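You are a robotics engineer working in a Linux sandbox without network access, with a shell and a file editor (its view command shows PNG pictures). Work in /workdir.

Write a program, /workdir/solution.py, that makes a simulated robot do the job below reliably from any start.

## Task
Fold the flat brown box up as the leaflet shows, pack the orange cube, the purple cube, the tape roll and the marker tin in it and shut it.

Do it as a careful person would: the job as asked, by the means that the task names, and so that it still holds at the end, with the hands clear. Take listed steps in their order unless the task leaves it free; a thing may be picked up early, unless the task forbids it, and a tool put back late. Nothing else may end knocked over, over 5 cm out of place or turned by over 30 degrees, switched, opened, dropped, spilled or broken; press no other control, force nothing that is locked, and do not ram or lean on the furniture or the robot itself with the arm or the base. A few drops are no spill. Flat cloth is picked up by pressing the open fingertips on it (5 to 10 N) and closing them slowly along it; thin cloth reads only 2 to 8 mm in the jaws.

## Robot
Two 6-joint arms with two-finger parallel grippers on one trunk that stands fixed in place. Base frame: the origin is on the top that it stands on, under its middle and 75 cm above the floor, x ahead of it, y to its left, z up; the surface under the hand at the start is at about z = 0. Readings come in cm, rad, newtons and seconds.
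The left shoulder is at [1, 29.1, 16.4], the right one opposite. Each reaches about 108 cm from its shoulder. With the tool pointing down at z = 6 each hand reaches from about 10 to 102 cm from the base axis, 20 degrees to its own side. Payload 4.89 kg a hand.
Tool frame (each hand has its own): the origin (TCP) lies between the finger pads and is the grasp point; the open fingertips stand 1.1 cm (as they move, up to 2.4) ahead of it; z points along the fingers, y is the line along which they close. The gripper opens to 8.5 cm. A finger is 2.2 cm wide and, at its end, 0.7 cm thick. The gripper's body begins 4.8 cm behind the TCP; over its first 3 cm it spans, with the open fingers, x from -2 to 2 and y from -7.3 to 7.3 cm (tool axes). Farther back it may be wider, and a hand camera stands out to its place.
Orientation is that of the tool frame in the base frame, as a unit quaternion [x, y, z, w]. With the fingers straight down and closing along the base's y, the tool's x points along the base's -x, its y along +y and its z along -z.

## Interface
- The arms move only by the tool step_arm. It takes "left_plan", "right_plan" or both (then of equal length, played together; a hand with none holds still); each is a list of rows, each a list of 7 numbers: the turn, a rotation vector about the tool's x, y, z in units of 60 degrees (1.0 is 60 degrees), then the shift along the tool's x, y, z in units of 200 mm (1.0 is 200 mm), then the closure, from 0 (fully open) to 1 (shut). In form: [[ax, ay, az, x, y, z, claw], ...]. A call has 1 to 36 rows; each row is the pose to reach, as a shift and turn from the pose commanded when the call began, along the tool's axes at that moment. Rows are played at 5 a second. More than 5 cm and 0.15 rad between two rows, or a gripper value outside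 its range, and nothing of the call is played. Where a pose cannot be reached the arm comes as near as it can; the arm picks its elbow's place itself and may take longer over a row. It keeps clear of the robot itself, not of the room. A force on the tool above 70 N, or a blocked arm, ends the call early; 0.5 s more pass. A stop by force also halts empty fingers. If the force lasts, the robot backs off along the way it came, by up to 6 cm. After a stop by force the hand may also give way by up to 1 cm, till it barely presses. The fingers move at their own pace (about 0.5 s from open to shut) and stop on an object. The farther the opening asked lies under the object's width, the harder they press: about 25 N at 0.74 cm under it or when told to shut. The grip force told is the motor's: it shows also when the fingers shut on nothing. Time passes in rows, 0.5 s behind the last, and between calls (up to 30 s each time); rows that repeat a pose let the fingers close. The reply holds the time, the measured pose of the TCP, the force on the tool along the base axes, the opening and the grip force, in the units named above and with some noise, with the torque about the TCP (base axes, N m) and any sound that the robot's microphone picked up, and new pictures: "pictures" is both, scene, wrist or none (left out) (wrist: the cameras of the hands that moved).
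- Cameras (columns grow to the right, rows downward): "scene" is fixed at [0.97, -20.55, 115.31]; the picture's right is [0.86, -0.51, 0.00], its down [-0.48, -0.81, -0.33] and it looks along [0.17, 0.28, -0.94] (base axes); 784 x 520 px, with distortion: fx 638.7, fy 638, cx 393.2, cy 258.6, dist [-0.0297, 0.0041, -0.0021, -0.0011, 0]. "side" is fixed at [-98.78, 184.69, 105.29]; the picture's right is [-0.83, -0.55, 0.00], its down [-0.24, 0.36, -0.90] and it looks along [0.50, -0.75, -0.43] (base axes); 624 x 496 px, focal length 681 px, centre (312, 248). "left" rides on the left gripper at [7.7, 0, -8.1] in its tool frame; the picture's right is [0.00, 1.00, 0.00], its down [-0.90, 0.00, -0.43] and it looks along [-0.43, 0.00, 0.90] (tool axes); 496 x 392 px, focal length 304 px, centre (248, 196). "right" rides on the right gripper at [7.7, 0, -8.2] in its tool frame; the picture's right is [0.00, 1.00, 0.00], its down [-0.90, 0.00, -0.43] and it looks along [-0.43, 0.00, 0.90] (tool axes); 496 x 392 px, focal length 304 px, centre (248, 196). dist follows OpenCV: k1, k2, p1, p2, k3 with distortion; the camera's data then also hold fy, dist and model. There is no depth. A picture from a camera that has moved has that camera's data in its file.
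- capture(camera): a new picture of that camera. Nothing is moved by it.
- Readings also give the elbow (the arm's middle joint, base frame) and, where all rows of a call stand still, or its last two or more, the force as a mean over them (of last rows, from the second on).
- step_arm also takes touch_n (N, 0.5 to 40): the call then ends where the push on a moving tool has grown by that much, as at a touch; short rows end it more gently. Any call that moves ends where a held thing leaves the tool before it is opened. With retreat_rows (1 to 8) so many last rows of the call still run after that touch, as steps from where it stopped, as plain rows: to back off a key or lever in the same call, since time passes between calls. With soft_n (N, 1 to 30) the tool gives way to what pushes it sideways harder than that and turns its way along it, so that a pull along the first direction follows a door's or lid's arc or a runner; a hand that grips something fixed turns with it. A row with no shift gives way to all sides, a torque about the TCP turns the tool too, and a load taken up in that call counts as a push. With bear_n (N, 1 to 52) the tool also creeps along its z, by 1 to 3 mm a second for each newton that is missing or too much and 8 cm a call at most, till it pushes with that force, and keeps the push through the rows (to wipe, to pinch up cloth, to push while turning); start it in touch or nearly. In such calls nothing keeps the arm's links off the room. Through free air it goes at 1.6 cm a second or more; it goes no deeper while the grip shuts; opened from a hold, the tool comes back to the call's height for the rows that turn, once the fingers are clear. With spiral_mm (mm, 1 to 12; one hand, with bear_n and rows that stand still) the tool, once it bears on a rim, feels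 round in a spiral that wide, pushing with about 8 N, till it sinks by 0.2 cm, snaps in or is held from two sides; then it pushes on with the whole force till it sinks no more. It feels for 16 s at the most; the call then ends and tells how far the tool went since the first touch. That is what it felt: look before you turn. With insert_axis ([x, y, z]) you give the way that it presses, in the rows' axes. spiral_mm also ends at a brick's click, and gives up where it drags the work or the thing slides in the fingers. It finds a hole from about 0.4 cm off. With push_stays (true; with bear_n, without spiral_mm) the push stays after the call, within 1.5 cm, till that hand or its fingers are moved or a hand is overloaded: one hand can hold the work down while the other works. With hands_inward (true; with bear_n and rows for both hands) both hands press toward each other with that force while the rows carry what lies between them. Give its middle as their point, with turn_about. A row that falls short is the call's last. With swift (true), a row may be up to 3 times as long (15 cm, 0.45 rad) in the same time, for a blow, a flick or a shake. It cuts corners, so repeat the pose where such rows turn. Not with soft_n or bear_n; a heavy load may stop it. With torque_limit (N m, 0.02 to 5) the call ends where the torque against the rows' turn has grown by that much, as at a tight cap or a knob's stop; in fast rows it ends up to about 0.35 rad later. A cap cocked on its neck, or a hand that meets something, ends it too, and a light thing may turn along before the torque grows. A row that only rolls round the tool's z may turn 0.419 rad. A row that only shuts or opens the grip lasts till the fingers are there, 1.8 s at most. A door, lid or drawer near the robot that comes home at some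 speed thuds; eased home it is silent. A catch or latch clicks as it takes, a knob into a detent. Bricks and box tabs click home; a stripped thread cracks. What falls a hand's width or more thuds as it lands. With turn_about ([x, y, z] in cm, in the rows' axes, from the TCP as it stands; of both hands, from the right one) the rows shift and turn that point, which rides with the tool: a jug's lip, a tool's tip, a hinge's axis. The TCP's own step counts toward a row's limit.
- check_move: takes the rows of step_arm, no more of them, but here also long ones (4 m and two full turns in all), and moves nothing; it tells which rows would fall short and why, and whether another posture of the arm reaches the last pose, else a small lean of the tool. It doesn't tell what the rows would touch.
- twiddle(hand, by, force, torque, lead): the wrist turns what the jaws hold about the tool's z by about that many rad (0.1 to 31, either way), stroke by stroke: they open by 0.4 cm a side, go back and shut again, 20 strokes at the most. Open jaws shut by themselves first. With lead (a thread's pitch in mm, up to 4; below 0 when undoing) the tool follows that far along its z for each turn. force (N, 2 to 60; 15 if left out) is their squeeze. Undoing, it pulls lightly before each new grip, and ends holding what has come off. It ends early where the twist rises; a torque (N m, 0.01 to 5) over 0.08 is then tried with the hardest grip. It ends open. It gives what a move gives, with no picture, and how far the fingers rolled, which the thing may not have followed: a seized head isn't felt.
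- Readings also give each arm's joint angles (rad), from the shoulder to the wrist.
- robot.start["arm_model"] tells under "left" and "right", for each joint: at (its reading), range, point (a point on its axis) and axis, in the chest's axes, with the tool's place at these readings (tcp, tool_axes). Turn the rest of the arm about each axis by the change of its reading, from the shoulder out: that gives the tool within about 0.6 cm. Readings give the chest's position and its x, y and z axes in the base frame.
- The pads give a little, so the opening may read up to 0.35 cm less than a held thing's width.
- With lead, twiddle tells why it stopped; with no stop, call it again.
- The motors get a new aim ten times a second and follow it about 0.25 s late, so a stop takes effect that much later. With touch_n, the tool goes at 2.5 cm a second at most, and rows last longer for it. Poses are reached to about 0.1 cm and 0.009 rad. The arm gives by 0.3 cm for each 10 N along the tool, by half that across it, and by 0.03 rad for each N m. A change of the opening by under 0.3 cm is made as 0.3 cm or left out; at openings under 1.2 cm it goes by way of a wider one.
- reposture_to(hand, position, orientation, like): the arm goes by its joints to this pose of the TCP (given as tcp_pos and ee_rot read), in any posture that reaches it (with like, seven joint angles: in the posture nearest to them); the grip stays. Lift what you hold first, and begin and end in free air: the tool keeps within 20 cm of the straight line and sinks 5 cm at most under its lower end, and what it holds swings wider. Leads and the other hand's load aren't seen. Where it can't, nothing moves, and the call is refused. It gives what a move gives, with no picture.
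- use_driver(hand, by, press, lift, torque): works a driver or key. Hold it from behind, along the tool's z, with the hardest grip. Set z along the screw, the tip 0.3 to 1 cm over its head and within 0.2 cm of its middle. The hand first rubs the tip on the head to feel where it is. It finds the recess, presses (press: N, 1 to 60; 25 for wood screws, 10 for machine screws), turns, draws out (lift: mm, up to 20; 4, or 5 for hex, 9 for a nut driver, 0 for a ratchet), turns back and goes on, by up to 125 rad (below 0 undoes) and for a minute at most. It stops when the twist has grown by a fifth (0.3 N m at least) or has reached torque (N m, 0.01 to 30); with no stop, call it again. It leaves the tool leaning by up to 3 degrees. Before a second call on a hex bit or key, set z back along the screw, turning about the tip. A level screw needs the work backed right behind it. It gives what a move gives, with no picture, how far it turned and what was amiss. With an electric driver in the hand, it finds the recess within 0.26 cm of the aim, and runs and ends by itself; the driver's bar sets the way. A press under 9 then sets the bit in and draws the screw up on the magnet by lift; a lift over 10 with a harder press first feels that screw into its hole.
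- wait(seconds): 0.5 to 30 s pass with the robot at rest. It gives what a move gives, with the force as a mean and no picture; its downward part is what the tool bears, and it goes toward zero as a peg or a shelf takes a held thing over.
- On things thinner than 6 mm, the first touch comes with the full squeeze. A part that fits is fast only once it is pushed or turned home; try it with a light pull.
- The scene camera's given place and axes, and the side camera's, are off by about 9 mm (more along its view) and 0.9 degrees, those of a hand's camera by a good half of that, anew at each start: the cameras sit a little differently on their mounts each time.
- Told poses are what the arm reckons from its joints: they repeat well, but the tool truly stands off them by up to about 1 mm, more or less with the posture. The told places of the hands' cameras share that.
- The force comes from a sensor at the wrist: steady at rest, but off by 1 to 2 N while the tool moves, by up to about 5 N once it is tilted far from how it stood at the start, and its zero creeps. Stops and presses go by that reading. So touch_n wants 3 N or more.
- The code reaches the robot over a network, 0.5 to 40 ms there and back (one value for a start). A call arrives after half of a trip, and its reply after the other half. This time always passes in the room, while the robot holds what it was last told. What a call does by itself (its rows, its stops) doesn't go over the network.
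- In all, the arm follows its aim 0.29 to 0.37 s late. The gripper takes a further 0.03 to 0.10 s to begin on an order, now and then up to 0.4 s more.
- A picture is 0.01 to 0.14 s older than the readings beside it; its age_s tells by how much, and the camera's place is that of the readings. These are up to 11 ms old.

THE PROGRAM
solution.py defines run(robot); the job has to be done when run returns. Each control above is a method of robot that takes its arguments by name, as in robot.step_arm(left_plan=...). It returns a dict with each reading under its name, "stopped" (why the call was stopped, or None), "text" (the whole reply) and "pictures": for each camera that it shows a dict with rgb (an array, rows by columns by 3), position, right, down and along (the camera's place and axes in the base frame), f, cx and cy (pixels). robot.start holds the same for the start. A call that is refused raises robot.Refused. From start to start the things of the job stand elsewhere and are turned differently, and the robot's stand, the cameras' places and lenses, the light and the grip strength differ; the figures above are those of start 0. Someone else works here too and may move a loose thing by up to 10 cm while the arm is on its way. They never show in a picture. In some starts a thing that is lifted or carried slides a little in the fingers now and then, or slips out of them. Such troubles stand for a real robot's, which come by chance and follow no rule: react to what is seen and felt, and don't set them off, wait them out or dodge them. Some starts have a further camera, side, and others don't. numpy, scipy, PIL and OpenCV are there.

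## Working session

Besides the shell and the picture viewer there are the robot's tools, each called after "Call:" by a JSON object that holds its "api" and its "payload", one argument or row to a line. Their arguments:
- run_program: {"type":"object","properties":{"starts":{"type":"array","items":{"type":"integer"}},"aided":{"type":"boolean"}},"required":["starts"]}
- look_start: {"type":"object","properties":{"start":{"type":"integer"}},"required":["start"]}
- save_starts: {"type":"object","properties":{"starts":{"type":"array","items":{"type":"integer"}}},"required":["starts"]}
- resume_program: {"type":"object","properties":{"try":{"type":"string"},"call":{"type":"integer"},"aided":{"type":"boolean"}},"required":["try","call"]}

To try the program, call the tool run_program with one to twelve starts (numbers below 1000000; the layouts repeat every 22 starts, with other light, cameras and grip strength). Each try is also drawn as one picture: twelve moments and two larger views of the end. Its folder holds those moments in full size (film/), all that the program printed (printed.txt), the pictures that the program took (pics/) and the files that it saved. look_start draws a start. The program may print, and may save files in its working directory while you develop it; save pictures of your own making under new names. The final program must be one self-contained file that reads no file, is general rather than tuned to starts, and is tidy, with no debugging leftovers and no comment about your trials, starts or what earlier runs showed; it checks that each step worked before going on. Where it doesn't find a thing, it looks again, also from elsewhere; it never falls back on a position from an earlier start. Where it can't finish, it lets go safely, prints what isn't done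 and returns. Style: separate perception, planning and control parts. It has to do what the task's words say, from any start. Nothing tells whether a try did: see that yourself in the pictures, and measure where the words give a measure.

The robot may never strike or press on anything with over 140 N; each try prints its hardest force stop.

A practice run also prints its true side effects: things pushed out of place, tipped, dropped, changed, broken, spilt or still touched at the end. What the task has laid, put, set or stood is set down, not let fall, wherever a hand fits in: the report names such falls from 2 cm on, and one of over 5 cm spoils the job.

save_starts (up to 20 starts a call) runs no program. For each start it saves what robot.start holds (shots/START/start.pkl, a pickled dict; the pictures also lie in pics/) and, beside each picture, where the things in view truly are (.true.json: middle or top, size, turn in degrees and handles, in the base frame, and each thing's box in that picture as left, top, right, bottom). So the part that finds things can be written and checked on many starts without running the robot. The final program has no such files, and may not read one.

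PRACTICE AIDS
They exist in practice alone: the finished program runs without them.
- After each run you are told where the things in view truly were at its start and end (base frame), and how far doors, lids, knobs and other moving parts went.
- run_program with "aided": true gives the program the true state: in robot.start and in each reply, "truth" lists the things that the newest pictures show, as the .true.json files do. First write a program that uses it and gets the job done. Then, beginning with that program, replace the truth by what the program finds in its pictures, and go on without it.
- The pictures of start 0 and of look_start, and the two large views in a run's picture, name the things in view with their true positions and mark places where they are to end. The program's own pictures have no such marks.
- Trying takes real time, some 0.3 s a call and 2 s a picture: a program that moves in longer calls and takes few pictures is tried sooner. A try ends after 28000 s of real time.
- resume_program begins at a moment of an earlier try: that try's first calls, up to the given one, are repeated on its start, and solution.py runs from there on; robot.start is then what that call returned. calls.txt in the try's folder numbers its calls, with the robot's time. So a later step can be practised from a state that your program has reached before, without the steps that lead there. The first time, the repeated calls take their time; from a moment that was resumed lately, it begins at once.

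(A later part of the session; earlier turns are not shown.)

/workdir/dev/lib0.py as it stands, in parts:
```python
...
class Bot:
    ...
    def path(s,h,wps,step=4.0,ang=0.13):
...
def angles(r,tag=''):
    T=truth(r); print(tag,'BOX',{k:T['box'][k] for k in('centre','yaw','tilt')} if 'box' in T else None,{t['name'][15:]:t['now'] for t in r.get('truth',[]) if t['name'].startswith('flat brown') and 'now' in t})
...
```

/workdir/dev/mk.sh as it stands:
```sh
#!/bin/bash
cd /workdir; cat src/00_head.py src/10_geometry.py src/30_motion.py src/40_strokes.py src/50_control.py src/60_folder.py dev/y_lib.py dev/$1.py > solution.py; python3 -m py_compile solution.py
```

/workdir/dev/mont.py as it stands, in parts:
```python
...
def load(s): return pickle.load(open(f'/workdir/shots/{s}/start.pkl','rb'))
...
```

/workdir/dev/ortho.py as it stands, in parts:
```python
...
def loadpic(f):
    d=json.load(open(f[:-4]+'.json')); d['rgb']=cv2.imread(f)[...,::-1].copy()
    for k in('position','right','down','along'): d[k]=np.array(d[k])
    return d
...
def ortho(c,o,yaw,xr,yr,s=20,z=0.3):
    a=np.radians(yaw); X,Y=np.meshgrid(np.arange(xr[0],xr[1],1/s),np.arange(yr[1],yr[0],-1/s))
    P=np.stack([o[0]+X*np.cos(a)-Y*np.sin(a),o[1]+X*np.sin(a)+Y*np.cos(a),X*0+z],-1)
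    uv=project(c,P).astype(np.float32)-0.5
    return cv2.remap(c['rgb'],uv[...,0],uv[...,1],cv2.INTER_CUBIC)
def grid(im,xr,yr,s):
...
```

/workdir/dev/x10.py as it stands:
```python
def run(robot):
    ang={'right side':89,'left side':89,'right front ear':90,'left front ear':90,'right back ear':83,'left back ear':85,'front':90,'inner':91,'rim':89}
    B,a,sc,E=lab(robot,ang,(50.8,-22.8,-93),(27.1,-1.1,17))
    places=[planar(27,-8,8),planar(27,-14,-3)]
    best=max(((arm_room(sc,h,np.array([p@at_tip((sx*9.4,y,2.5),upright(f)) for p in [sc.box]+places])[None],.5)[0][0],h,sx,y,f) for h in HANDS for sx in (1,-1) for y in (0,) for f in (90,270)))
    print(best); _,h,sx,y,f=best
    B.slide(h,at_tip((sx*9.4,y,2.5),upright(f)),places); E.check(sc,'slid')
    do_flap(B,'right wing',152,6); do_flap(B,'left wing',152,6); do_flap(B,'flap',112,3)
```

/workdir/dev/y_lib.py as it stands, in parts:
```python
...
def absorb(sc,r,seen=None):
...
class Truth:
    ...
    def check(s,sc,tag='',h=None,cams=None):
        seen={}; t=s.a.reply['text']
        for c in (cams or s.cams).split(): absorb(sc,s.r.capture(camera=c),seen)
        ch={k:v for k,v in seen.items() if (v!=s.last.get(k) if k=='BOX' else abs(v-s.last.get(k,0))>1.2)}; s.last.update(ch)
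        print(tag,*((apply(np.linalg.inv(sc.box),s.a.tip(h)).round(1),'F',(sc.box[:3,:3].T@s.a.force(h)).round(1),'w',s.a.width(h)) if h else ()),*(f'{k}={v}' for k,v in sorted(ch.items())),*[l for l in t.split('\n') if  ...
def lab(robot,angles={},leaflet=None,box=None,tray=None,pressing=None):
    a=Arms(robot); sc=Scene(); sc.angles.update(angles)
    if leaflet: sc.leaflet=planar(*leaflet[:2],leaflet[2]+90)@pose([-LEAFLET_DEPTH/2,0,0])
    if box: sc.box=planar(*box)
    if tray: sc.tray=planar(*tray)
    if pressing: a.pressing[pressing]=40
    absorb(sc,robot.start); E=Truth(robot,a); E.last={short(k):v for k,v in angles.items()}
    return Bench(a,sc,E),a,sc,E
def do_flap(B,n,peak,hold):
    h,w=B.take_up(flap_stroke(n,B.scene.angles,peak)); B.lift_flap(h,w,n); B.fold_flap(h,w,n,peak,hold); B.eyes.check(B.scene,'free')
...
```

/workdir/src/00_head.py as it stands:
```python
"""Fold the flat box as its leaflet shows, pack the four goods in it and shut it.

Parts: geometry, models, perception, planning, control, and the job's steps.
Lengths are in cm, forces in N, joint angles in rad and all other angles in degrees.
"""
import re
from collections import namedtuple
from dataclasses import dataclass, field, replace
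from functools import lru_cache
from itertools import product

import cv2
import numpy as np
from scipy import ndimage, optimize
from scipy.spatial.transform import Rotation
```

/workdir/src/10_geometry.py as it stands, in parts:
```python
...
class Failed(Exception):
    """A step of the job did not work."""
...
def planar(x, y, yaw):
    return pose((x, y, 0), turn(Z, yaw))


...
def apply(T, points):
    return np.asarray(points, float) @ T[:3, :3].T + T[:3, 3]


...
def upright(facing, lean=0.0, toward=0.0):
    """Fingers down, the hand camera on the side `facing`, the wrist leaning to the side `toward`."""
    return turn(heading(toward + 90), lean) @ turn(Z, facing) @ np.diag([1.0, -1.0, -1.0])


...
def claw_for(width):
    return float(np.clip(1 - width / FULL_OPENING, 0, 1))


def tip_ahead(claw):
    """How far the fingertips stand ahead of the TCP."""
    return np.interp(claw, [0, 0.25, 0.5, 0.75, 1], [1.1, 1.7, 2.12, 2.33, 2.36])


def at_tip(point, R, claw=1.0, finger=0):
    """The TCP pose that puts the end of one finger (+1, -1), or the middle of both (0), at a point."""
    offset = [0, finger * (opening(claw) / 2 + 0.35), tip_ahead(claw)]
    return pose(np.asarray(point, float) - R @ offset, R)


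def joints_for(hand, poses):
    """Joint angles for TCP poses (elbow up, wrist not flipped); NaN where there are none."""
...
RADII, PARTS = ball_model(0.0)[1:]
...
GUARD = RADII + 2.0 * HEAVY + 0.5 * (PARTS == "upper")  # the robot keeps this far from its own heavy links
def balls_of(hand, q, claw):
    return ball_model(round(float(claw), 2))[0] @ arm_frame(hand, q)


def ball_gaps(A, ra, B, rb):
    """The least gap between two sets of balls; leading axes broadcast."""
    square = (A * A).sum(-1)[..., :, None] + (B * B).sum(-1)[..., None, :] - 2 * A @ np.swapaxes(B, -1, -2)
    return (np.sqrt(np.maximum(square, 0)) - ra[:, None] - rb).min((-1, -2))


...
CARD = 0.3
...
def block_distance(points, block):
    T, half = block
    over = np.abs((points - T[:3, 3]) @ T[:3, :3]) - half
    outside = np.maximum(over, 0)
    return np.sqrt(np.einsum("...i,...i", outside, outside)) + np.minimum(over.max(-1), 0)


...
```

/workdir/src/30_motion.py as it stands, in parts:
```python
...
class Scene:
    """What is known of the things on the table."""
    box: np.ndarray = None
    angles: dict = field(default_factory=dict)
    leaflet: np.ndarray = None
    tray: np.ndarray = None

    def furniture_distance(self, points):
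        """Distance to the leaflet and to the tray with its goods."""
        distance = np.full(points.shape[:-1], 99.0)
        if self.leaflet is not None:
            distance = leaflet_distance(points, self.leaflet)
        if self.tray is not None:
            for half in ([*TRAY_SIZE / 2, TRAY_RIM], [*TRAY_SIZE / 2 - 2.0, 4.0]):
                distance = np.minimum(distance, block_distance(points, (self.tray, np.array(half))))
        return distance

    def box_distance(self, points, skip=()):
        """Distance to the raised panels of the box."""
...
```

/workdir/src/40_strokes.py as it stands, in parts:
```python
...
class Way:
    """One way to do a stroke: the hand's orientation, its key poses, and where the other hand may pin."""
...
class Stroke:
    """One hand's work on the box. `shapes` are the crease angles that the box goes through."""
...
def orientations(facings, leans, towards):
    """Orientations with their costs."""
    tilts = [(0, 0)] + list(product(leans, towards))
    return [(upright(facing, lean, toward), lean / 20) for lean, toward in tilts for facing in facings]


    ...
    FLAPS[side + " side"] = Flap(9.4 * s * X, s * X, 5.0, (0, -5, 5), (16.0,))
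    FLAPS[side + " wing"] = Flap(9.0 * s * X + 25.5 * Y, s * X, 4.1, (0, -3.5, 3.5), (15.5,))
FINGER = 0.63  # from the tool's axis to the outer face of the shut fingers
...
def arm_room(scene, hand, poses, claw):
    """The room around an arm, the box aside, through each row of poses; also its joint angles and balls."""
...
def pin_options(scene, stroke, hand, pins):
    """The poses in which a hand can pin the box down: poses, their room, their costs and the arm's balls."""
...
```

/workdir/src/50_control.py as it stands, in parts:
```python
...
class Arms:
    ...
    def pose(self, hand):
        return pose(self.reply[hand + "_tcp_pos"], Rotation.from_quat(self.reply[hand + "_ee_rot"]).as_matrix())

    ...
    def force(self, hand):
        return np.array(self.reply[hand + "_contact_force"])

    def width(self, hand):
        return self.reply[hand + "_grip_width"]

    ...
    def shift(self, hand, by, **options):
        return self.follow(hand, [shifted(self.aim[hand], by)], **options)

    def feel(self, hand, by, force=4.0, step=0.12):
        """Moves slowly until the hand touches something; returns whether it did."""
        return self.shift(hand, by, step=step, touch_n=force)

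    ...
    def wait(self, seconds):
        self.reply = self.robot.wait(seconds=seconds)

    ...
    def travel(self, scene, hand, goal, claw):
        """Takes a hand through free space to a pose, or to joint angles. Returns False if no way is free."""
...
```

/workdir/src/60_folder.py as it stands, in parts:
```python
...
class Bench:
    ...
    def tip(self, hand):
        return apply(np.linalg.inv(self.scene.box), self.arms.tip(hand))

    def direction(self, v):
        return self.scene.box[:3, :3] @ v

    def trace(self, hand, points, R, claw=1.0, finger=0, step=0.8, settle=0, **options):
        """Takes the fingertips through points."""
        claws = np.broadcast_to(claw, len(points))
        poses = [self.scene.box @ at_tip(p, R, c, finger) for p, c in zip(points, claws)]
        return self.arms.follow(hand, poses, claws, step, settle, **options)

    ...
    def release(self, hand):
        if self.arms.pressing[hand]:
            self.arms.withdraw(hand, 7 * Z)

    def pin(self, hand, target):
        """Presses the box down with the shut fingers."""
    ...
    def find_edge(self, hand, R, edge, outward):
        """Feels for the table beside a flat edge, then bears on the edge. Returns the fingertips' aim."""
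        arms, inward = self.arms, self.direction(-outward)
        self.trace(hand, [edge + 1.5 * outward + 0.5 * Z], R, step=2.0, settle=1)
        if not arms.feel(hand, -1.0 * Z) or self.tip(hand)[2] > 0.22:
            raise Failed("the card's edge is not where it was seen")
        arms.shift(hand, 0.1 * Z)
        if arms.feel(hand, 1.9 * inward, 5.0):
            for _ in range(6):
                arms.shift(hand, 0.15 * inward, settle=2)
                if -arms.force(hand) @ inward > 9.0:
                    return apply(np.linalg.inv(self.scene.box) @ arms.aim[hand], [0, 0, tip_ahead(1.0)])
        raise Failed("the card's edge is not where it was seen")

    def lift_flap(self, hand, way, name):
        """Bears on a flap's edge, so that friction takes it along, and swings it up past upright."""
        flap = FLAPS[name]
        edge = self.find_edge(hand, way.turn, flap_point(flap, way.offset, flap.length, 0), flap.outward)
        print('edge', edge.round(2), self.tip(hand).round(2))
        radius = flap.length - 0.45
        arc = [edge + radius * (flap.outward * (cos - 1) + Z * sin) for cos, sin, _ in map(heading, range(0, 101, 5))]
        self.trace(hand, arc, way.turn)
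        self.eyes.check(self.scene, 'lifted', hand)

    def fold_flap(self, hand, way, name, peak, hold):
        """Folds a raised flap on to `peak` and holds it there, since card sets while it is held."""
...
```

Call:
{"api": "resume_program", "payload": {
  "try": "045_start11",
  "call": 280,
  "aided": true
}}

```text
start 11: the program crashed; ended at 422 s after 20 calls; force stops 0; side effects: parcel lid is still touched; white box is still touched; picture: runs/046_start11/film.png
truly, at the start (base frame, cm): flat brown box middle [9.6, -22.1, 0.2], turned 10.0 degrees; orange cube middle [13.2, -61.8, 2.1], turned -40.0 degrees; flat brown box inside top [9.6, -22.0, 0.3], turned 10.0 degrees; purple cube middle [19.5, -68.7, 2.1], turned -52.0 degrees; tape roll middle [5.4, -68.9, 1.4], turned -47.0 degrees; marker tin middle [11.8, -75.8, 1.9], turned -47.0 degrees; flat box leaflet middle [49.2, -23.0, 13.3], turned -90.0 degrees; small white box middle [48.1, 10.1, 3.4], turned -90.0 degrees; mailer box lid middle [74.0, -39.7, 7.5], turned to -0.0 degrees (shut 0.0, open 125.0); violet test lamp middle [43.6, -83.6, 4.2], turned 142.0 degrees; flat brown box right back ear middle [19.1, -7.8, 0.2], turned to 0.0 degrees (shut 90.0, open 0.0); large mailer box middle [77.2, -39.8, 4.1], turned -91.0 degrees; flat brown box right side middle [21.3, -20.0, 0.2], turned to 0.0 degrees (shut 90.0, open 0.0); test lamp switch middle [41.7, -86.1, 3.0], turned to 7.0 degrees (shut -7.0, open 7.0); flat brown box right lid wing middle [15.9, 4.1, 0.2], turned to 0.0 degrees (shut 90.0, open 0.0); flat brown box right front ear middle [23.5, -32.3, 0.2], turned to -0.0 degrees (shut 90.0, open 0.0)
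truly, at the end (base frame, cm): flat brown box middle [27.0, -14.1, 0.2], turned -3.0 degrees; orange cube middle [13.2, -61.8, 2.1], turned -40.0 degrees; flat brown box inside top [27.0, -13.9, 0.3], turned -3.0 degrees; purple cube middle [19.5, -68.7, 2.1], turned -52.0 degrees; tape roll middle [5.4, -68.9, 1.4], turned -47.0 degrees; marker tin middle [11.8, -75.8, 1.9], turned -47.0 degrees; flat brown box left lid wing middle [17.3, 11.1, 0.2], turned to 0.5 degrees (shut 90.0, open 0.0); small white box middle [48.3, 10.2, 3.4], turned -90.0 degrees; flat brown box right lid wing middle [39.2, 10.0, 0.2], turned to 0.0 degrees (shut 90.0, open 0.0); flat brown box lid middle [28.2, 10.2, 0.1], turned to 0.1 degrees (shut 90.0, open 0.0); flat brown box lid flap middle [28.8, 21.7, 0.2], turned to 0.2 degrees (shut 90.0, open 0.0); flat brown box back wall middle [27.6, -1.6, 0.2], turned to -0.1 degrees (shut 90.0, open 0.0); flat brown box left back ear middle [20.9, -3.9, 2.7], turned to 84.7 degrees (shut 90.0, open 0.0); flat brown box left side middle [17.6, -13.6, 2.7], turned to 90.0 degrees (shut 90.0, open 0.0); flat brown box right side middle [36.4, -14.5, 2.7], turned to 89.2 degrees (shut 90.0, open 0.0); table scale middle [28.3, 43.3, 0.9], turned -94.0 degrees
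truly, parts that move: mailer box lid turns from 0 (shut) to 125 (open) degrees: -0 at the start, -0 to -0 on the way, -0 at the end; flat brown box right back ear turns from 90 (shut) to 0 (open) degrees: 0 at the start, 0 to 82.6 on the way, 82.6 at the end; flat brown box right side turns from 90 (shut) to 0 (open) degrees: 0 at the start, 0 to 89.2 on the way, 89.2 at the end; test lamp switch turns from -7 (shut) to 7 (open) degrees: 7 at the start, 7 to 7 on the way, 7 at the end; flat brown box right lid wing turns from 90 (shut) to 0 (open) degrees: 0 at the start, 0 to 0 on the way, 0 at the end; flat brown box right front ear turns from 90 (shut) to 0 (open) degrees: -0 at the start, -0 to 89.6 on the way, 89.6 at the end; flat brown box left front ear turns from 90 (shut) to 0 (open) degrees: 89.6 at the start, 89.6 to 89.6 on the way, 89.6 at the end; flat brown box wall top turns from 90 (shut) to 0 (open) degrees: 89.4 at the start, 88.2 to 89.4 on the way, 88.2 at the end
(np.float64(6.656908211549887), 'left', -1, 0, 270)
slid BOX=(26.9, -14.0, 0.2, -3.0, 0)
plan right wing right 4.2 off 0 cost 0.0 pin [-7.  25.5  2.6]
before BOX=(27.0, -14.0, 0.2, -3.0, 0)
Traceback (most recent call last):
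  File "solution.py", line 930, in run
    do_flap(B,'right wing',152,6); do_flap(B,'left wing',152,6); do_flap(B,'flap',112,3)
    ~~~~~~~^^^^^^^^^^^^^^^^^^^^^^
  File "solution.py", line 920, in do_flap
    h,w=B.take_up(flap_stroke(n,B.scene.angles,peak)); B.lift_flap(h,w,n); B.fold_flap(h,w,n,peak,hold); B.eyes.check(B.scene,'free')
                                                       ~~~~~~~~~~~^^^^^^^
  File "solution.py", line 845, in lift_flap
    edge = self.find_edge(hand, way.turn, flap_point(flap, way.offset, flap.length, 0), flap.outward)
  File "solution.py", line 833, in find_edge
    raise Failed("the card's edge is not where it was seen")
<run_path>.Failed: the card's edge is not where it was seen
```

```bash
cd /workdir; python3 - <<'E'
import json,glob,numpy as np
acc={}
for s in range(20):
    T={}
    for f in glob.glob(f'/workdir/shots/{s}/pics/*.true.json'):
        for t in [v for v in json.load(open(f)).values() if isinstance(v,list)][0]: T[t['name']]=t
    for n,t in T.items():
        if not n.startswith('flat') and 'centre' in t and 'size' in t: acc.setdefault(n,[]).append((s,t['centre'],t['size'],t.get('yaw')))
for n,v in acc.items():
    if n in('orange cube','purple cube','tape roll','marker tin','goods tray'): continue
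    print(n,v[0][2],[(s,round(c[0]),round(c[1]),round(y)) for s,c,_,y in v])
E
cat dev/layouts.py | head -20
```

```text
violet test lamp [7.2, 12.2, 8.3] [(0, 49, -39, 142), (1, 49, -39, 142), (2, 49, -39, 142), (3, 44, -84, 142), (4, 49, -39, 142), (5, 49, -44, 142), (6, 49, -39, 142), (7, 44, -84, 142), (8, 44, -39, 142), (9, 44, -44, 142), (10, 49, -39, 142), (11, 44, -84, 142), (12, 49, -39, 142), (13, 44, -44, 142), (14, 49, -39, 142), (15, 44, -39, 142), (16, 49, -39, 142), (17, 44, -84, 142), (18, 49, -39, 142), (19, 49, -39, 142)]
blue marker box [6.8, 6.8, 6.8] [(0, 72, -47, -102), (1, 72, -47, -102), (2, 72, -47, -102), (3, 66, -92, -102), (4, 72, -47, -102), (5, 72, -52, -102), (6, 72, -47, -102), (7, 66, -92, -102), (8, 66, -47, -102), (9, 66, -52, -102), (10, 72, -47, -102), (12, 72, -47, -102), (13, 66, -52, -102), (14, 72, -47, -102), (15, 66, -47, -102), (18, 72, -47, -102), (19, 72, -47, -102)]
large mailer box [41.4, 27.5, 8.2] [(0, 82, 5, -91), (1, 82, 5, -91), (2, 82, 5, -91), (4, 82, 5, -91), (5, 82, 0, -91), (6, 82, 5, -91), (8, 77, 5, -91), (9, 77, 0, -91), (10, 82, 5, -91), (11, 77, -40, -91), (12, 82, 5, -91), (13, 77, 0, -91), (15, 77, 5, -91), (18, 82, 5, -91), (19, 82, 5, -91)]
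small white box [6.8, 6.8, 6.8] [(3, 48, 10, -90), (6, 53, 55, -90), (7, 48, 10, -90), (11, 48, 10, -90), (12, 53, 55, -90), (16, 53, 55, -90), (17, 48, 10, -90)]
import sys; sys.path.insert(0,'/workdir/dev')
from ortho import *
import pickle
def things(s):
    T={}
    for c in('scene','side','left','right'):
        try:
            for t in json.load(open(f'/workdir/shots/{s}/pics/000_{c}.true.json'))['things']: T[t['name']]=t
        except FileNotFoundError: pass
    return T
def rot(a): a=np.radians(a); return np.array([[np.cos(a),-np.sin(a)],[np.sin(a),np.cos(a)]])
HALF=np.array([(8.8,-20.5),(9.1,-15.4),(14.4,-15.4),(14.4,15.4),(9.2,15.4),(13.2,20),(13.2,31),(9,33.5),(7.4,37.6)])
OUT=np.vstack([HALF,HALF[::-1]*[-1,1]])
def layout(s):
    T=things(s); L={}
    L['box']=(np.array(T['flat brown box']['centre'][:2]),T['flat brown box']['yaw'])
    L['leaflet']=(np.array(T['flat box leaflet']['centre'][:2]),T['flat box leaflet']['yaw'])
    o=T['orange cube']; y=T['marker tin']['yaw']
    L['tray']=((np.array(o['centre'][:2])+T['marker tin']['centre'][:2])/2+rot(y)@[0,-.1],y)
    if 'goods tray' in T: L['tray']=(np.array(T['goods tray']['centre'][:2]),T['goods tray']['yaw'])
```

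View /workdir/view/a.png

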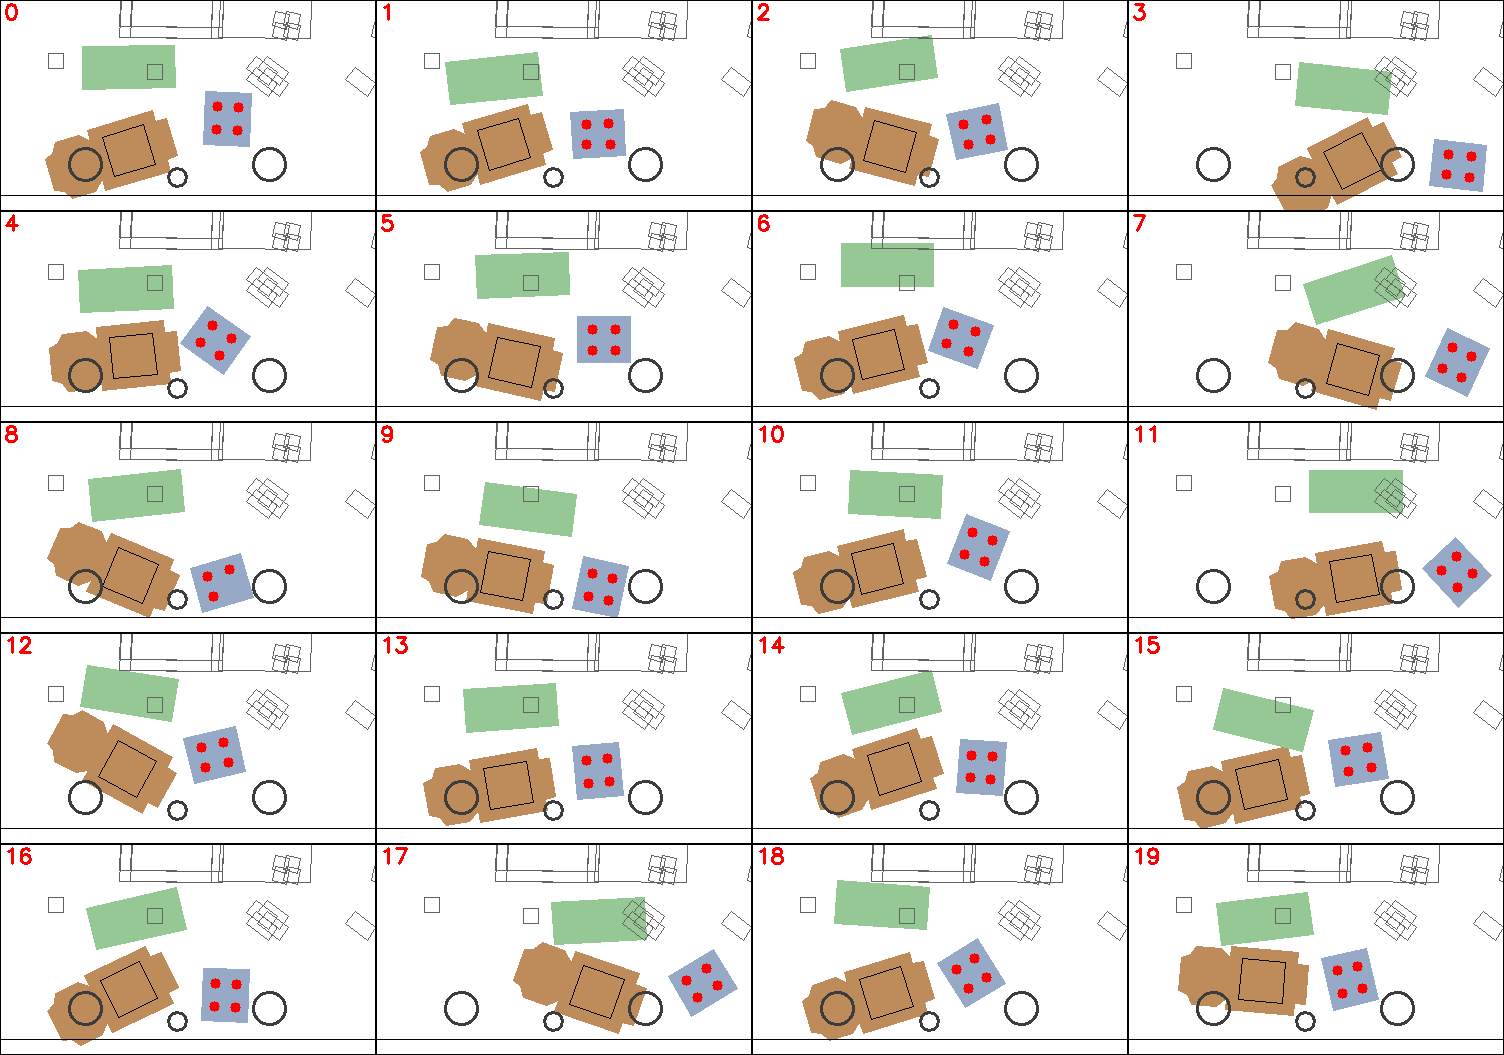

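```bash
cd /workdir; python3 - <<'E'
s=open('/workdir/src/30_motion.py').read()
s=s.replace("    tray: np.ndarray = None\n","    tray: np.ndarray = None\n    clutter: tuple = ()\n")
s=s.replace("        return distance\n\n    def box_distance","        for block in self.clutter:\n            distance = np.minimum(distance, block_distance(points, block))\n        return distance\n\n    def box_distance")
open('/workdir/src/30_motion.py','w').write(s)
s=open('/workdir/dev/y_lib.py').read()
s=s.replace("    absorb(sc,robot.start);","    sc.clutter=((planar(48.2,10.1,0),np.array([3.4,3.4,6.8])),(planar(28.3,43.3,-4),np.array([11,8,2.])))\n    absorb(sc,robot.start);")
open('/workdir/dev/y_lib.py','w').write(s)
s=open('/workdir/dev/x10.py').read()
s=s.replace("planar(27,-8,8),planar(27,-14,-3)","planar(25,-8,8),planar(22,-15,-6)")
open('/workdir/dev/x10.py','w').write(s)
E
dev/mk.sh x10
```

```text
(no output)
```

Call:
{"api": "resume_program", "payload": {
  "try": "045_start11",
  "call": 280,
  "aided": true
}}

```text
start 11: the program crashed; ended at 433 s after 28 calls; force stops 0; side effects: parcel lid is still touched; parcel right dust is still touched; picture: runs/047_start11/film.png
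truly, at the start (base frame, cm): flat brown box middle [9.6, -22.1, 0.2], turned 10.0 degrees; orange cube middle [13.2, -61.8, 2.1], turned -40.0 degrees; flat brown box inside top [9.6, -22.0, 0.3], turned 10.0 degrees; purple cube middle [19.5, -68.7, 2.1], turned -52.0 degrees; tape roll middle [5.4, -68.9, 1.4], turned -47.0 degrees; marker tin middle [11.8, -75.8, 1.9], turned -47.0 degrees; flat box leaflet middle [49.2, -23.0, 13.3], turned -90.0 degrees; small white box middle [48.1, 10.1, 3.4], turned -90.0 degrees; mailer box lid middle [74.0, -39.7, 7.5], turned to -0.0 degrees (shut 0.0, open 125.0); violet test lamp middle [43.6, -83.6, 4.2], turned 142.0 degrees; flat brown box right back ear middle [19.1, -7.8, 0.2], turned to 0.0 degrees (shut 90.0, open 0.0); large mailer box middle [77.2, -39.8, 4.1], turned -91.0 degrees; flat brown box right side middle [21.3, -20.0, 0.2], turned to 0.0 degrees (shut 90.0, open 0.0); test lamp switch middle [41.7, -86.1, 3.0], turned to 7.0 degrees (shut -7.0, open 7.0); flat brown box right lid wing middle [15.9, 4.1, 0.2], turned to 0.0 degrees (shut 90.0, open 0.0); flat brown box right front ear middle [23.5, -32.3, 0.2], turned to -0.0 degrees (shut 90.0, open 0.0)
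truly, at the end (base frame, cm): flat brown box middle [22.1, -15.0, 0.2], turned -5.0 degrees; orange cube middle [13.2, -61.8, 2.1], turned -40.0 degrees; purple cube middle [19.5, -68.7, 2.1], turned -52.0 degrees; tape roll middle [5.4, -68.9, 1.4], turned -47.0 degrees; marker tin middle [11.8, -75.8, 1.9], turned -47.0 degrees; flat brown box right lid wing middle [35.3, 8.5, 0.2], turned to -0.1 degrees (shut 90.0, open 0.0); flat brown box left lid wing middle [13.5, 10.6, 0.2], turned to 0.6 degrees (shut 90.0, open 0.0); flat brown box lid middle [24.4, 9.2, 0.1], turned to 0.2 degrees (shut 90.0, open 0.0); flat brown box back wall middle [23.3, -2.6, 0.2], turned to -0.2 degrees (shut 90.0, open 0.0); small white box middle [48.1, 10.1, 3.4], turned -90.0 degrees; flat brown box left back ear middle [16.4, -4.6, 2.7], turned to 84.6 degrees (shut 90.0, open 0.0); flat brown box lid flap middle [25.5, 20.6, 0.2], turned to 0.1 degrees (shut 90.0, open 0.0); flat brown box left side middle [12.7, -14.1, 2.7], turned to 89.9 degrees (shut 90.0, open 0.0); flat brown box right side middle [31.5, -15.9, 2.7], turned to 89.2 degrees (shut 90.0, open 0.0); flat box leaflet middle [50.8, -22.8, 13.3], turned -93.0 degrees; flat brown box inner wall middle [21.2, -24.2, 2.7], turned to 91.0 degrees (shut 90.0, open 0.0)
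truly, parts that move: mailer box lid turns from 0 (shut) to 125 (open) degrees: -0 at the start, -0 to -0 on the way, -0 at the end; flat brown box right back ear turns from 90 (shut) to 0 (open) degrees: 0 at the start, 0 to 82.6 on the way, 82.6 at the end; flat brown box right side turns from 90 (shut) to 0 (open) degrees: 0 at the start, 0 to 89.2 on the way, 89.2 at the end; test lamp switch turns from -7 (shut) to 7 (open) degrees: 7 at the start, 7 to 7 on the way, 7 at the end; flat brown box right lid wing turns from 90 (shut) to 0 (open) degrees: 0 at the start, -0.1 to 0 on the way, -0.1 at the end; flat brown box right front ear turns from 90 (shut) to 0 (open) degrees: -0 at the start, -0 to -0 on the way, -0 at the end; flat brown box wall top turns from 90 (shut) to 0 (open) degrees: 88.2 at the start, 88.2 to 88.2 on the way, 88.2 at the end; flat brown box left front ear turns from 90 (shut) to 0 (open) degrees: 89.6 at the start, 89.6 to 89.6 on the way, 89.6 at the end
(np.float64(6.656908211549887), 'left', -1, 0, 270)
slid BOX=(22.0, -14.9, 0.2, -5.0, 0)
plan right wing right 1.1 off -3.5 cost 0.17 pin [-6.5 22.   2.7]
before BOX=(22.0, -15.0, 0.2, -5.0, 0)
Traceback (most recent call last):
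  File "solution.py", line 934, in run
    do_flap(B,'right wing',152,6); do_flap(B,'left wing',152,6); do_flap(B,'flap',112,3)
    ~~~~~~~^^^^^^^^^^^^^^^^^^^^^^
  File "solution.py", line 924, in do_flap
    h,w=B.take_up(flap_stroke(n,B.scene.angles,peak)); B.lift_flap(h,w,n); B.fold_flap(h,w,n,peak,hold); B.eyes.check(B.scene,'free')
                                                       ~~~~~~~~~~~^^^^^^^
  File "solution.py", line 848, in lift_flap
    edge = self.find_edge(hand, way.turn, flap_point(flap, way.offset, flap.length, 0), flap.outward)
  File "solution.py", line 843, in find_edge
    raise Failed("the card's edge is not where it was seen")
<run_path>.Failed: the card's edge is not where it was seen
```

```bash
cd /workdir; tail -20 runs/047_start11/calls.txt | tr '\n' ';'; ls runs/047_start11/pics/*.png; cat > dev/t11.py <<'E'
import sys; sys.path.insert(0,'dev')
from ortho import *
f,x,y,yaw=sys.argv[1],*map(float,sys.argv[2:5]); xr=tuple(map(float,sys.argv[5:7])); yr=tuple(map(float,sys.argv[7:9]))
ims=[]
for ff in f.split(','):
    im=ortho(loadpic(ff),(x,y),yaw,xr,yr,24); im=np.clip(im*(230/np.percentile(im,98)),0,255).astype(np.uint8); ims.append(grid(im,xr,yr,24))
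cv2.imwrite('view/b.png',np.hstack(ims)[...,::-1])
E
python3 dev/t11.py $(ls runs/047_start11/pics/*.png | tail -2 | paste -sd,) 22 -15 -5.4 -15 15 12 40
```

```text
289 398.7 s capture;290 398.7 s capture;291 404.6 s step_arm;292 407.6 s step_arm;293 409.0 s step_arm;294 411.3 s step_arm;295 413.9 s step_arm;296 419.0 s step_arm;297 419.0 s capture;298 419.0 s capture;299 420.7 s step_arm;300 422.6 s step_arm;301 423.4 s step_arm;302 426.0 s step_arm;303 427.2 s step_arm;304 428.4 s step_arm;305 429.7 s step_arm;306 430.9 s step_arm;307 432.1 s step_arm;308 433.3 s step_arm;runs/047_start11/pics/339_left.png
runs/047_start11/pics/340_right.png
runs/047_start11/pics/348_left.png
runs/047_start11/pics/349_right.png
```

View /workdir/view/b.png

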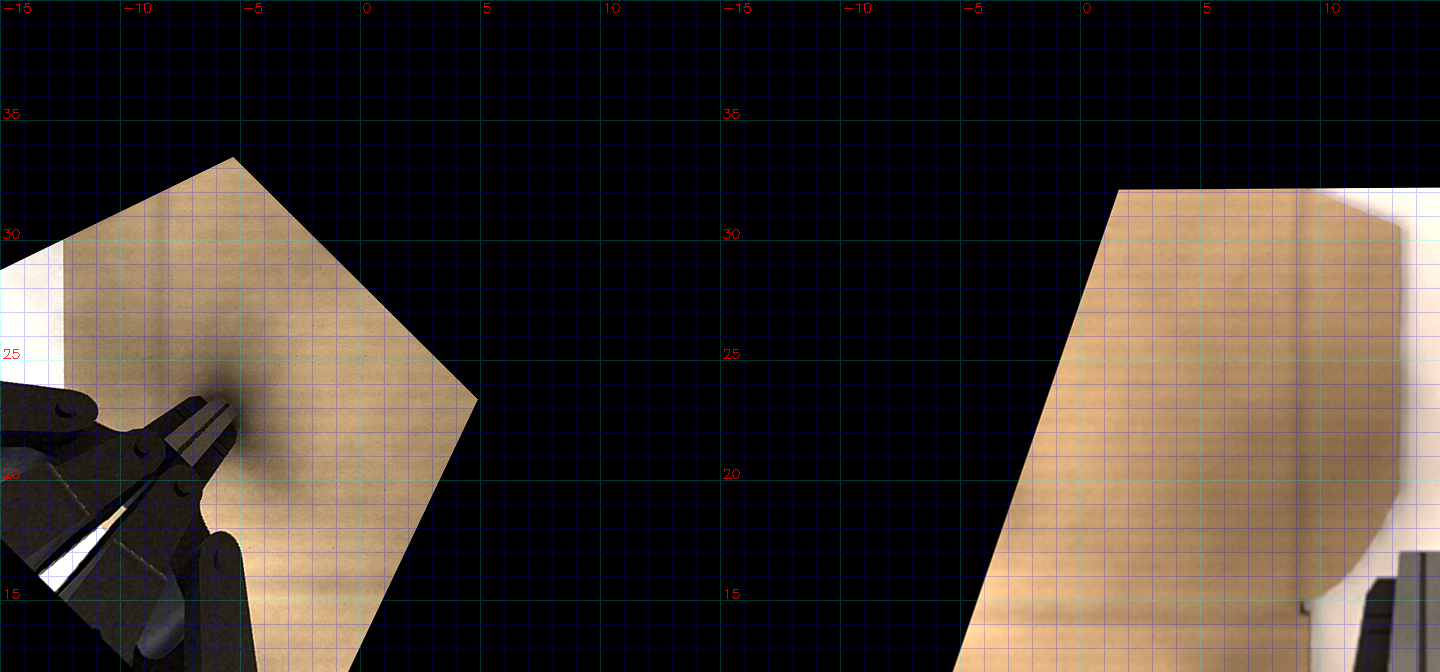

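```bash
cd /workdir; sed -i 's/Flap(9.0 \* s \* X + 25.5 \* Y, s \* X, 4.1/Flap(8.85 * s * X + 25.0 * Y, s * X, 4.05/' src/40_strokes.py; cat > dev/x11.py <<'E'
def run(robot):
    ang={'right side':89,'left side':89,'right front ear':90,'left front ear':90,'right back ear':83,'left back ear':85,'front':90,'inner':91,'rim':89}
    B,a,sc,E=lab(robot,ang,(50.8,-22.8,-93),(22,-15,-5.4),pressing='left'); h='right'
    print(sc.box[:3,:3].T@a.pose(h)[:3,:3],B.tip(h))
    a.feel(h,-Z); print(B.tip(h),a.force(h),a.aim[h][:3,3],a.pose(h)[:3,3]); a.shift(h,.1*Z,settle=1);  print(B.tip(h),a.force(h))
    for k in range(14):
        a.shift(h,B.direction(-.15*X),settle=2); print(B.tip(h),apply(np.linalg.inv(sc.box)@a.aim[h],[0,0,2.36]),a.force(h),a.width(h))
    E.check(sc,'end',h)
E
dev/mk.sh x11
```

```text
(no output)
```

Call:
{"api": "resume_program", "payload": {
  "try": "047_start11",
  "call": 299,
  "aided": true
}}

```text
start 11: the program ran to its end; ended at 441 s after 18 calls; force stops 0; side effects: parcel lid is still touched; parcel right dust is still touched; picture: runs/048_start11/film.png
truly, at the start (base frame, cm): flat brown box middle [9.6, -22.1, 0.2], turned 10.0 degrees; orange cube middle [13.2, -61.8, 2.1], turned -40.0 degrees; flat brown box inside top [9.6, -22.0, 0.3], turned 10.0 degrees; purple cube middle [19.5, -68.7, 2.1], turned -52.0 degrees; tape roll middle [5.4, -68.9, 1.4], turned -47.0 degrees; marker tin middle [11.8, -75.8, 1.9], turned -47.0 degrees; flat box leaflet middle [49.2, -23.0, 13.3], turned -90.0 degrees; small white box middle [48.1, 10.1, 3.4], turned -90.0 degrees; mailer box lid middle [74.0, -39.7, 7.5], turned to -0.0 degrees (shut 0.0, open 125.0); violet test lamp middle [43.6, -83.6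, 4.2], turned 142.0 degrees; flat brown box right back ear middle [19.1, -7.8, 0.2], turned to 0.0 degrees (shut 90.0, open 0.0); large mailer box middle [77.2, -39.8, 4.1], turned -91.0 degrees; flat brown box right side middle [21.3, -20.0, 0.2], turned to 0.0 degrees (shut 90.0, open 0.0); test lamp switch middle [41.7, -86.1, 3.0], turned to 7.0 degrees (shut -7.0, open 7.0); flat brown box right lid wing middle [15.9, 4.1, 0.2], turned to 0.0 degrees (shut 90.0, open 0.0); flat brown box right front ear middle [23.5, -32.3, 0.2], turned to -0.0 degrees (shut 90.0, open 0.0)
truly, at the end (base frame, cm): flat brown box middle [22.1, -15.0, 0.2], turned -5.0 degrees; orange cube middle [13.2, -61.8, 2.1], turned -40.0 degrees; purple cube middle [19.5, -68.7, 2.1], turned -52.0 degrees; tape roll middle [5.4, -68.9, 1.4], turned -47.0 degrees; marker tin middle [11.8, -75.8, 1.9], turned -47.0 degrees; flat brown box right lid wing middle [35.3, 8.5, 0.2], turned to -0.1 degrees (shut 90.0, open 0.0); flat brown box left lid wing middle [13.6, 10.6, 0.2], turned to 0.6 degrees (shut 90.0, open 0.0); flat brown box lid middle [24.4, 9.2, 0.1], turned to 0.2 degrees (shut 90.0, open 0.0); flat brown box back wall middle [23.3, -2.6, 0.2], turned to -0.2 degrees (shut 90.0, open 0.0); flat brown box left back ear middle [16.4, -4.6, 2.7], turned to 84.6 degrees (shut 90.0, open 0.0); small white box middle [48.1, 10.1, 3.4], turned -90.0 degrees; flat brown box lid flap middle [25.5, 20.6, 0.2], turned to 0.1 degrees (shut 90.0, open 0.0); flat brown box left side middle [12.7, -14.1, 2.7], turned to 89.9 degrees (shut 90.0, open 0.0); flat brown box right side middle [31.5, -15.9, 2.7], turned to 89.2 degrees (shut 90.0, open 0.0); flat brown box inner wall middle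 [21.2, -24.2, 2.7], turned to 91.0 degrees (shut 90.0, open 0.0); flat box leaflet middle [50.8, -22.8, 13.3], turned -93.0 degrees
truly, parts that move: mailer box lid turns from 0 (shut) to 125 (open) degrees: -0 at the start, -0 to -0 on the way, -0 at the end; flat brown box right back ear turns from 90 (shut) to 0 (open) degrees: 0 at the start, 0 to 82.6 on the way, 82.5 at the end; flat brown box right side turns from 90 (shut) to 0 (open) degrees: 0 at the start, 0 to 89.2 on the way, 89.2 at the end; test lamp switch turns from -7 (shut) to 7 (open) degrees: 7 at the start, 7 to 7 on the way, 7 at the end; flat brown box right lid wing turns from 90 (shut) to 0 (open) degrees: 0 at the start, -0.1 to 0 on the way, -0.1 at the end; flat brown box right front ear turns from 90 (shut) to 0 (open) degrees: -0 at the start, -0 to -0 on the way, -0 at the end; flat brown box wall top turns from 90 (shut) to 0 (open) degrees: 88.2 at the start, 88.2 to 88.2 on the way, 88.2 at the end; flat brown box left front ear turns from 90 (shut) to 0 (open) degrees: 89.6 at the start, 89.6 to 89.6 on the way, 89.6 at the end
[[-0.  1. -0.]
 [ 1.  0.  0.]
 [ 0. -0. -1.]] [14.52 22.06  0.53]
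[14.56 22.08  0.03] [0.4 0.6 1.1] [38.53  5.72  2.39] [38.53  5.72  2.39]
[14.54 22.07  0.15] [0.1 0.  0.6]
[14.43 22.04  0.16] [14.41 22.08  0.13] [0.  0.2 0.1] 0.0
[14.22 22.09  0.17] [14.26 22.08  0.13] [0.4 0.5 0. ] 0.0
[14.13 22.06  0.17] [14.11 22.08  0.13] [0.2 0.1 0.2] 0.0
[13.93 22.01  0.19] [13.96 22.08  0.13] [ 0.   0.2 -0.1] 0.0
[13.82 22.08  0.19] [13.81 22.08  0.13] [1.4 0.8 2.1] 0.0
[13.72 22.04  0.28] [13.66 22.08  0.13] [2.9 0.5 3.5] 0.0
[13.61 22.08  0.29] [13.51 22.08  0.13] [ 3.  -0.5  4.2] 0.0
[13.42 22.07  0.29] [13.36 22.08  0.13] [2.5 0.3 4.6] 0.0
[13.3  22.04  0.3 ] [13.21 22.08  0.13] [3.  0.4 4.6] 0.0
[13.16 22.09  0.29] [13.06 22.08  0.13] [ 2.7 -0.4  5.1] 0.0
[12.92 22.03  0.29] [12.91 22.08  0.13] [2.9 0.4 4.8] 0.0
[12.79 22.07  0.33] [12.76 22.08  0.13] [3.  0.7 4.6] 0.0
[12.66 22.02  0.3 ] [12.61 22.08  0.13] [2.7 0.3 4.8] 0.0
[12.55 22.05  0.3 ] [12.46 22.08  0.13] [ 2.6 -0.5  5. ] 0.0
end [12.5 22.   0.3] F [ 2.6 -0.3  5. ] w 0.0 BOX=(22.1, -15.0, 0.2, -5.0, 0)
```

```bash
cd /workdir; python3 - <<'E'
s=open('/workdir/src/60_folder.py').read()
old=s[s.index("        arms.shift(hand, 0.1 * Z)"):s.index("    def lift_flap")]
new='''        beyond = lambda: (self.tip(hand) - edge) @ outward
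        arms.feel(hand, 1.6 * inward, 6.0)
        while beyond() > -0.3 and self.tip(hand)[2] < 0.24:
            arms.shift(hand, 0.12 * inward, settle=2)
            print('  ', self.tip(hand).round(2), arms.force(hand))
            if -arms.force(hand) @ inward - 0.6 * max(arms.force(hand)[2], 0) > 7.0:
                return apply(np.linalg.inv(self.scene.box) @ arms.aim[hand], [0, 0, tip_ahead(1.0)])
        raise Failed("the card's edge is not where it was seen")

'''
open('/workdir/src/60_folder.py','w').write(s.replace(old,new))
E
cat > dev/x11.py <<'E'
def run(robot):
    ang={'right side':89,'left side':89,'right front ear':90,'left front ear':90,'right back ear':83,'left back ear':85,'front':90,'inner':91,'rim':89}
    B,a,sc,E=lab(robot,ang,(50.8,-22.8,-93),(22,-15,-5.4),pressing='left'); h='right'; n='right wing'
    w=Way(upright(90),-3,None,None,0)
    B.lift_flap(h,w,n); B.fold_flap(h,w,n,152,6); E.check(sc,'free')
    do_flap(B,'left wing',152,6); do_flap(B,'flap',112,3)
E
dev/mk.sh x11
```

```text
(no output)
```

Call:
{"api": "resume_program", "payload": {
  "try": "047_start11",
  "call": 299,
  "aided": true
}}

```text
start 11: the program ran to its end; ended at 522 s after 64 calls; force stops 0; side effects: parcel lid is still touched; picture: runs/049_start11/film.png
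truly, at the start (base frame, cm): flat brown box middle [9.6, -22.1, 0.2], turned 10.0 degrees; orange cube middle [13.2, -61.8, 2.1], turned -40.0 degrees; flat brown box inside top [9.6, -22.0, 0.3], turned 10.0 degrees; purple cube middle [19.5, -68.7, 2.1], turned -52.0 degrees; tape roll middle [5.4, -68.9, 1.4], turned -47.0 degrees; marker tin middle [11.8, -75.8, 1.9], turned -47.0 degrees; flat box leaflet middle [49.2, -23.0, 13.3], turned -90.0 degrees; small white box middle [48.1, 10.1, 3.4], turned -90.0 degrees; mailer box lid middle [74.0, -39.7, 7.5], turned to -0.0 degrees (shut 0.0, open 125.0); violet test lamp middle [43.6, -83.6, 4.2], turned 142.0 degrees; flat brown box right back ear middle [19.1, -7.8, 0.2], turned to 0.0 degrees (shut 90.0, open 0.0); large mailer box middle [77.2, -39.8, 4.1], turned -91.0 degrees; flat brown box right side middle [21.3, -20.0, 0.2], turned to 0.0 degrees (shut 90.0, open 0.0); test lamp switch middle [41.7, -86.1, 3.0], turned to 7.0 degrees (shut -7.0, open 7.0); flat brown box right lid wing middle [15.9, 4.1, 0.2], turned to 0.0 degrees (shut 90.0, open 0.0); flat brown box right front ear middle [23.5, -32.3, 0.2], turned to -0.0 degrees (shut 90.0, open 0.0)
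truly, at the end (base frame, cm): flat brown box middle [22.1, -14.9, 0.2], turned -5.0 degrees; orange cube middle [13.2, -61.8, 2.1], turned -40.0 degrees; purple cube middle [19.5, -68.7, 2.1], turned -52.0 degrees; tape roll middle [5.4, -68.9, 1.4], turned -47.0 degrees; marker tin middle [11.8, -75.8, 1.9], turned -47.0 degrees; flat brown box back wall middle [23.2, -2.6, 0.1], turned to -0.2 degrees (shut 90.0, open 0.0); flat brown box lid middle [24.3, 9.3, 0.1], turned to 0.2 degrees (shut 90.0, open 0.0); flat brown box right back ear middle [29.6, -5.7, 2.7], turned to 82.5 degrees (shut 90.0, open 0.0); flat brown box lid flap middle [25.2, 19.6, 2.0], turned to 61.7 degrees (shut 90.0, open 0.0); flat brown box right lid wing middle [35.2, 8.6, 0.2], turned to 1.2 degrees (shut 90.0, open 0.0); flat brown box left back ear middle [16.4, -4.5, 2.7], turned to 84.6 degrees (shut 90.0, open 0.0); flat brown box left lid wing middle [15.3, 10.5, 2.1], turned to 86.1 degrees (shut 90.0, open 0.0); flat brown box right side middle [31.5, -15.8, 2.7], turned to 89.1 degrees (shut 90.0, open 0.0); table scale tare button middle [19.3, 38.4, 1.9], slid to -0.0 (shut 0.0, open 0.2); small white box middle [48.1, 10.1, 3.4], turned -90.0 degrees; flat brown box left side middle [12.7, -14.1, 2.7], turned to 89.8 degrees (shut 90.0, open 0.0)
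truly, parts that move: mailer box lid turns from 0 (shut) to 125 (open) degrees: -0 at the start, -0 to -0 on the way, -0 at the end; flat brown box right back ear turns from 90 (shut) to 0 (open) degrees: 0 at the start, 0 to 82.6 on the way, 82.5 at the end; flat brown box right side turns from 90 (shut) to 0 (open) degrees: 0 at the start, 0 to 89.2 on the way, 89.1 at the end; test lamp switch turns from -7 (shut) to 7 (open) degrees: 7 at the start, 7 to 7 on the way, 7 at the end; flat brown box right lid wing turns from 90 (shut) to 0 (open) degrees: 0 at the start, 0 to 1.2 on the way, 1.2 at the end; flat brown box right front ear turns from 90 (shut) to 0 (open) degrees: -0 at the start, -0 to -0 on the way, -0 at the end; flat brown box left lid wing turns from 90 (shut) to 0 (open) degrees: 0.6 at the start, 0.4 to 146.8 on the way, 86.1 at the end; flat brown box lid turns from 90 (shut) to 0 (open) degrees: 0.2 at the start, 0.1 to 0.2 on the way, 0.2 at the end
   [13.89 21.98  0.06] [3.3 0.6 0.5]
   [13.85 21.97  0.07] [ 5.9 -1.7 -0.7]
   [13.82 22.    0.07] [ 9.  -0.8  0.6]
edge [13.53 21.97  0.1 ] [13.82 22.    0.07]
lifted [ 9.3 22.   3.6] F [-0.   0.4 -0.2] w 0.0 BOX=(22.1, -15.0, 0.2, -5.0, 0)
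peak [ 6.8 22.   1.6] F [ 0.1  0.6 -0.1] w 0.0
free
plan left wing left 4.2 off 0 cost 0.0 pin [ 7.1 25.   2.6]
before
   [-13.54  25.05   0.06] [-3.9  2.8  1.7]
   [-13.53  25.05   0.05] [-6.6  2.   1.8]
   [-13.49  25.05   0.05] [-10.3   1.3   2.4]
edge [-13.2   25.05   0.06] [-13.49  25.05   0.05]
lifted [-8.9 25.1  4.2] F [-3.4  4.5 16.8] w 0.0 Lwing=94.0
peak [-6.8 24.8  1.9] F [-0.8  0.2  6. ] w 0.0 BOX=(22.1, -14.9, 0.2, -5.0, 0) Lwing=146.8
free Lwing=86.1
plan flap left 4.6 off -4 cost 0.2 pin [ 4.  17.7  2.7]
before BOX=(22.0, -15.0, 0.2, -5.0, 0)
   [ 4.   38.51  0.06] [2.1 4.5 0.2]
   [ 3.98 38.47  0.02] [1.5 7.5 2.1]
   [ 3.98 38.43  0.03] [ 1.4 10.7  0.8]
edge [ 4.01 38.18  0.05] [ 3.98 38.43  0.03]
lifted [ 3.9 34.   3.8] F [-2.4  2.4  9.5] w 0.0 BOX=(22.1, -15.0, 0.2, -5.0, 0) flap=96.9
peak [ 4.  33.1  3.6] F [-7.  -2.5 19.7] w 0.0 BOX=(22.1, -14.9, 0.2, -5.0, 0) flap=109.9
free flap=61.7
```

```bash
cd /workdir; tail -3 runs/049_start11/calls.txt; cat > dev/x12.py <<'E'
def wing_path(s,R,peak,count):
    normal=np.array([s*np.sin(np.radians(peak))*1.0,np.cos(np.radians(peak)),0]); r=3.4
    half=1.1*abs(normal@R[:,0])+FINGER*abs(normal@R[:,1])+CARD/2
    w=np.radians(np.linspace(-45,peak-np.degrees(np.arcsin(half/r)),count))
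    return np.column_stack([s*(8.85+r*np.cos(w)),9.9-r*np.sin(w),np.full(count,19.0)])
def run(robot):
    ang={'right side':89,'left side':89,'right front ear':90,'left front ear':90,'right back ear':83,'left back ear':85,'front':90,'inner':91,'rim':89,'flap':62,'left wing':86}
    B,a,sc,E=lab(robot,ang,(50.8,-22.8,-93),(22.1,-14.9,-5.4),pressing='right'); h='left'; g='right'; x=-5; R=upright(180)
    B.release(g); poses,room,costs,balls=pin_options(sc,Stroke('x','x',[],1,(),[ang]),g,[(0,-3,.3),(3,-3,.3)])
    ap=ball_gaps(balls,GUARD,balls_of(h,joints_for(h,sc.box@at_tip((x,9.9,25),R)),1),GUARD); j=np.argmax(np.minimum(np.minimum(ap,room),3)-costs); print(ap[j],room[j])
    B.pin(g,poses[j])
    c=claw_for(5); print(a.travel(sc,h,sc.box@at_tip((x,34.6,9),R,c),c))
    B.trace(h,[(x,34.6,1.3)],R,c,step=2); B.trace(h,[(x,33.75,1.3)],R,1.0,step=.15,settle=2); E.check(sc,'pinched',h)
    arc=lambda t:(x,9.9+23.8*np.cos(np.radians(t)),1.3+23.8*np.sin(np.radians(t)))
    for t0 in (0,30,60):
        B.trace(h,[arc(t) for t in range(t0+3,t0+31,3)],R,step=1.5); E.check(sc,f'arc{t0+30}',h)
    B.release(g); sc.angles.update({'back':90,'lid':0,'flap':0}); best=[]
    for Rg,cost in orientations(range(0,360,45),(15,30),(270,315,0)):
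        P=wing_path(1,Rg,150,7); P=np.array([at_tip(p,Rg) for p in [P[0]+[4,0,2],*P]])
        room,_,balls=arm_room(sc,g,(sc.box@P)[None],1.0); ap=ball_gaps(balls[0],GUARD,a.balls(h),GUARD).min()
        m=PARTS!='pad'; lid=(sc.box_distance(balls[0][:,m],('right wing',))-RADII[m]).min()
        if room[0]>0: best.append((min(room[0],ap,lid+1.5,3)-cost,room[0],ap,lid,Rg))
    best=max(best,key=lambda b:b[0]); print(best); Rg=best[-1]; P=wing_path(1,Rg,150,22)
    print(a.travel(sc,g,sc.box@at_tip(P[0]+[4,0,2],Rg),1.0)); B.trace(g,P[:1],Rg); E.check(sc,'behind',g)
    B.trace(g,P[:12],Rg); E.check(sc,'mid',g); B.trace(g,P[12:],Rg); a.wait(5); E.check(sc,'peak',g)
    B.trace(g,[*P[-2:10:-1],P[11]+[4,-2,2]],Rg,step=1.5); E.check(sc,'free',g,'left right scene side')
E
dev/mk.sh x12
```

```text
361 521.8 s step_arm
362 521.8 s capture
363 521.8 s capture
```

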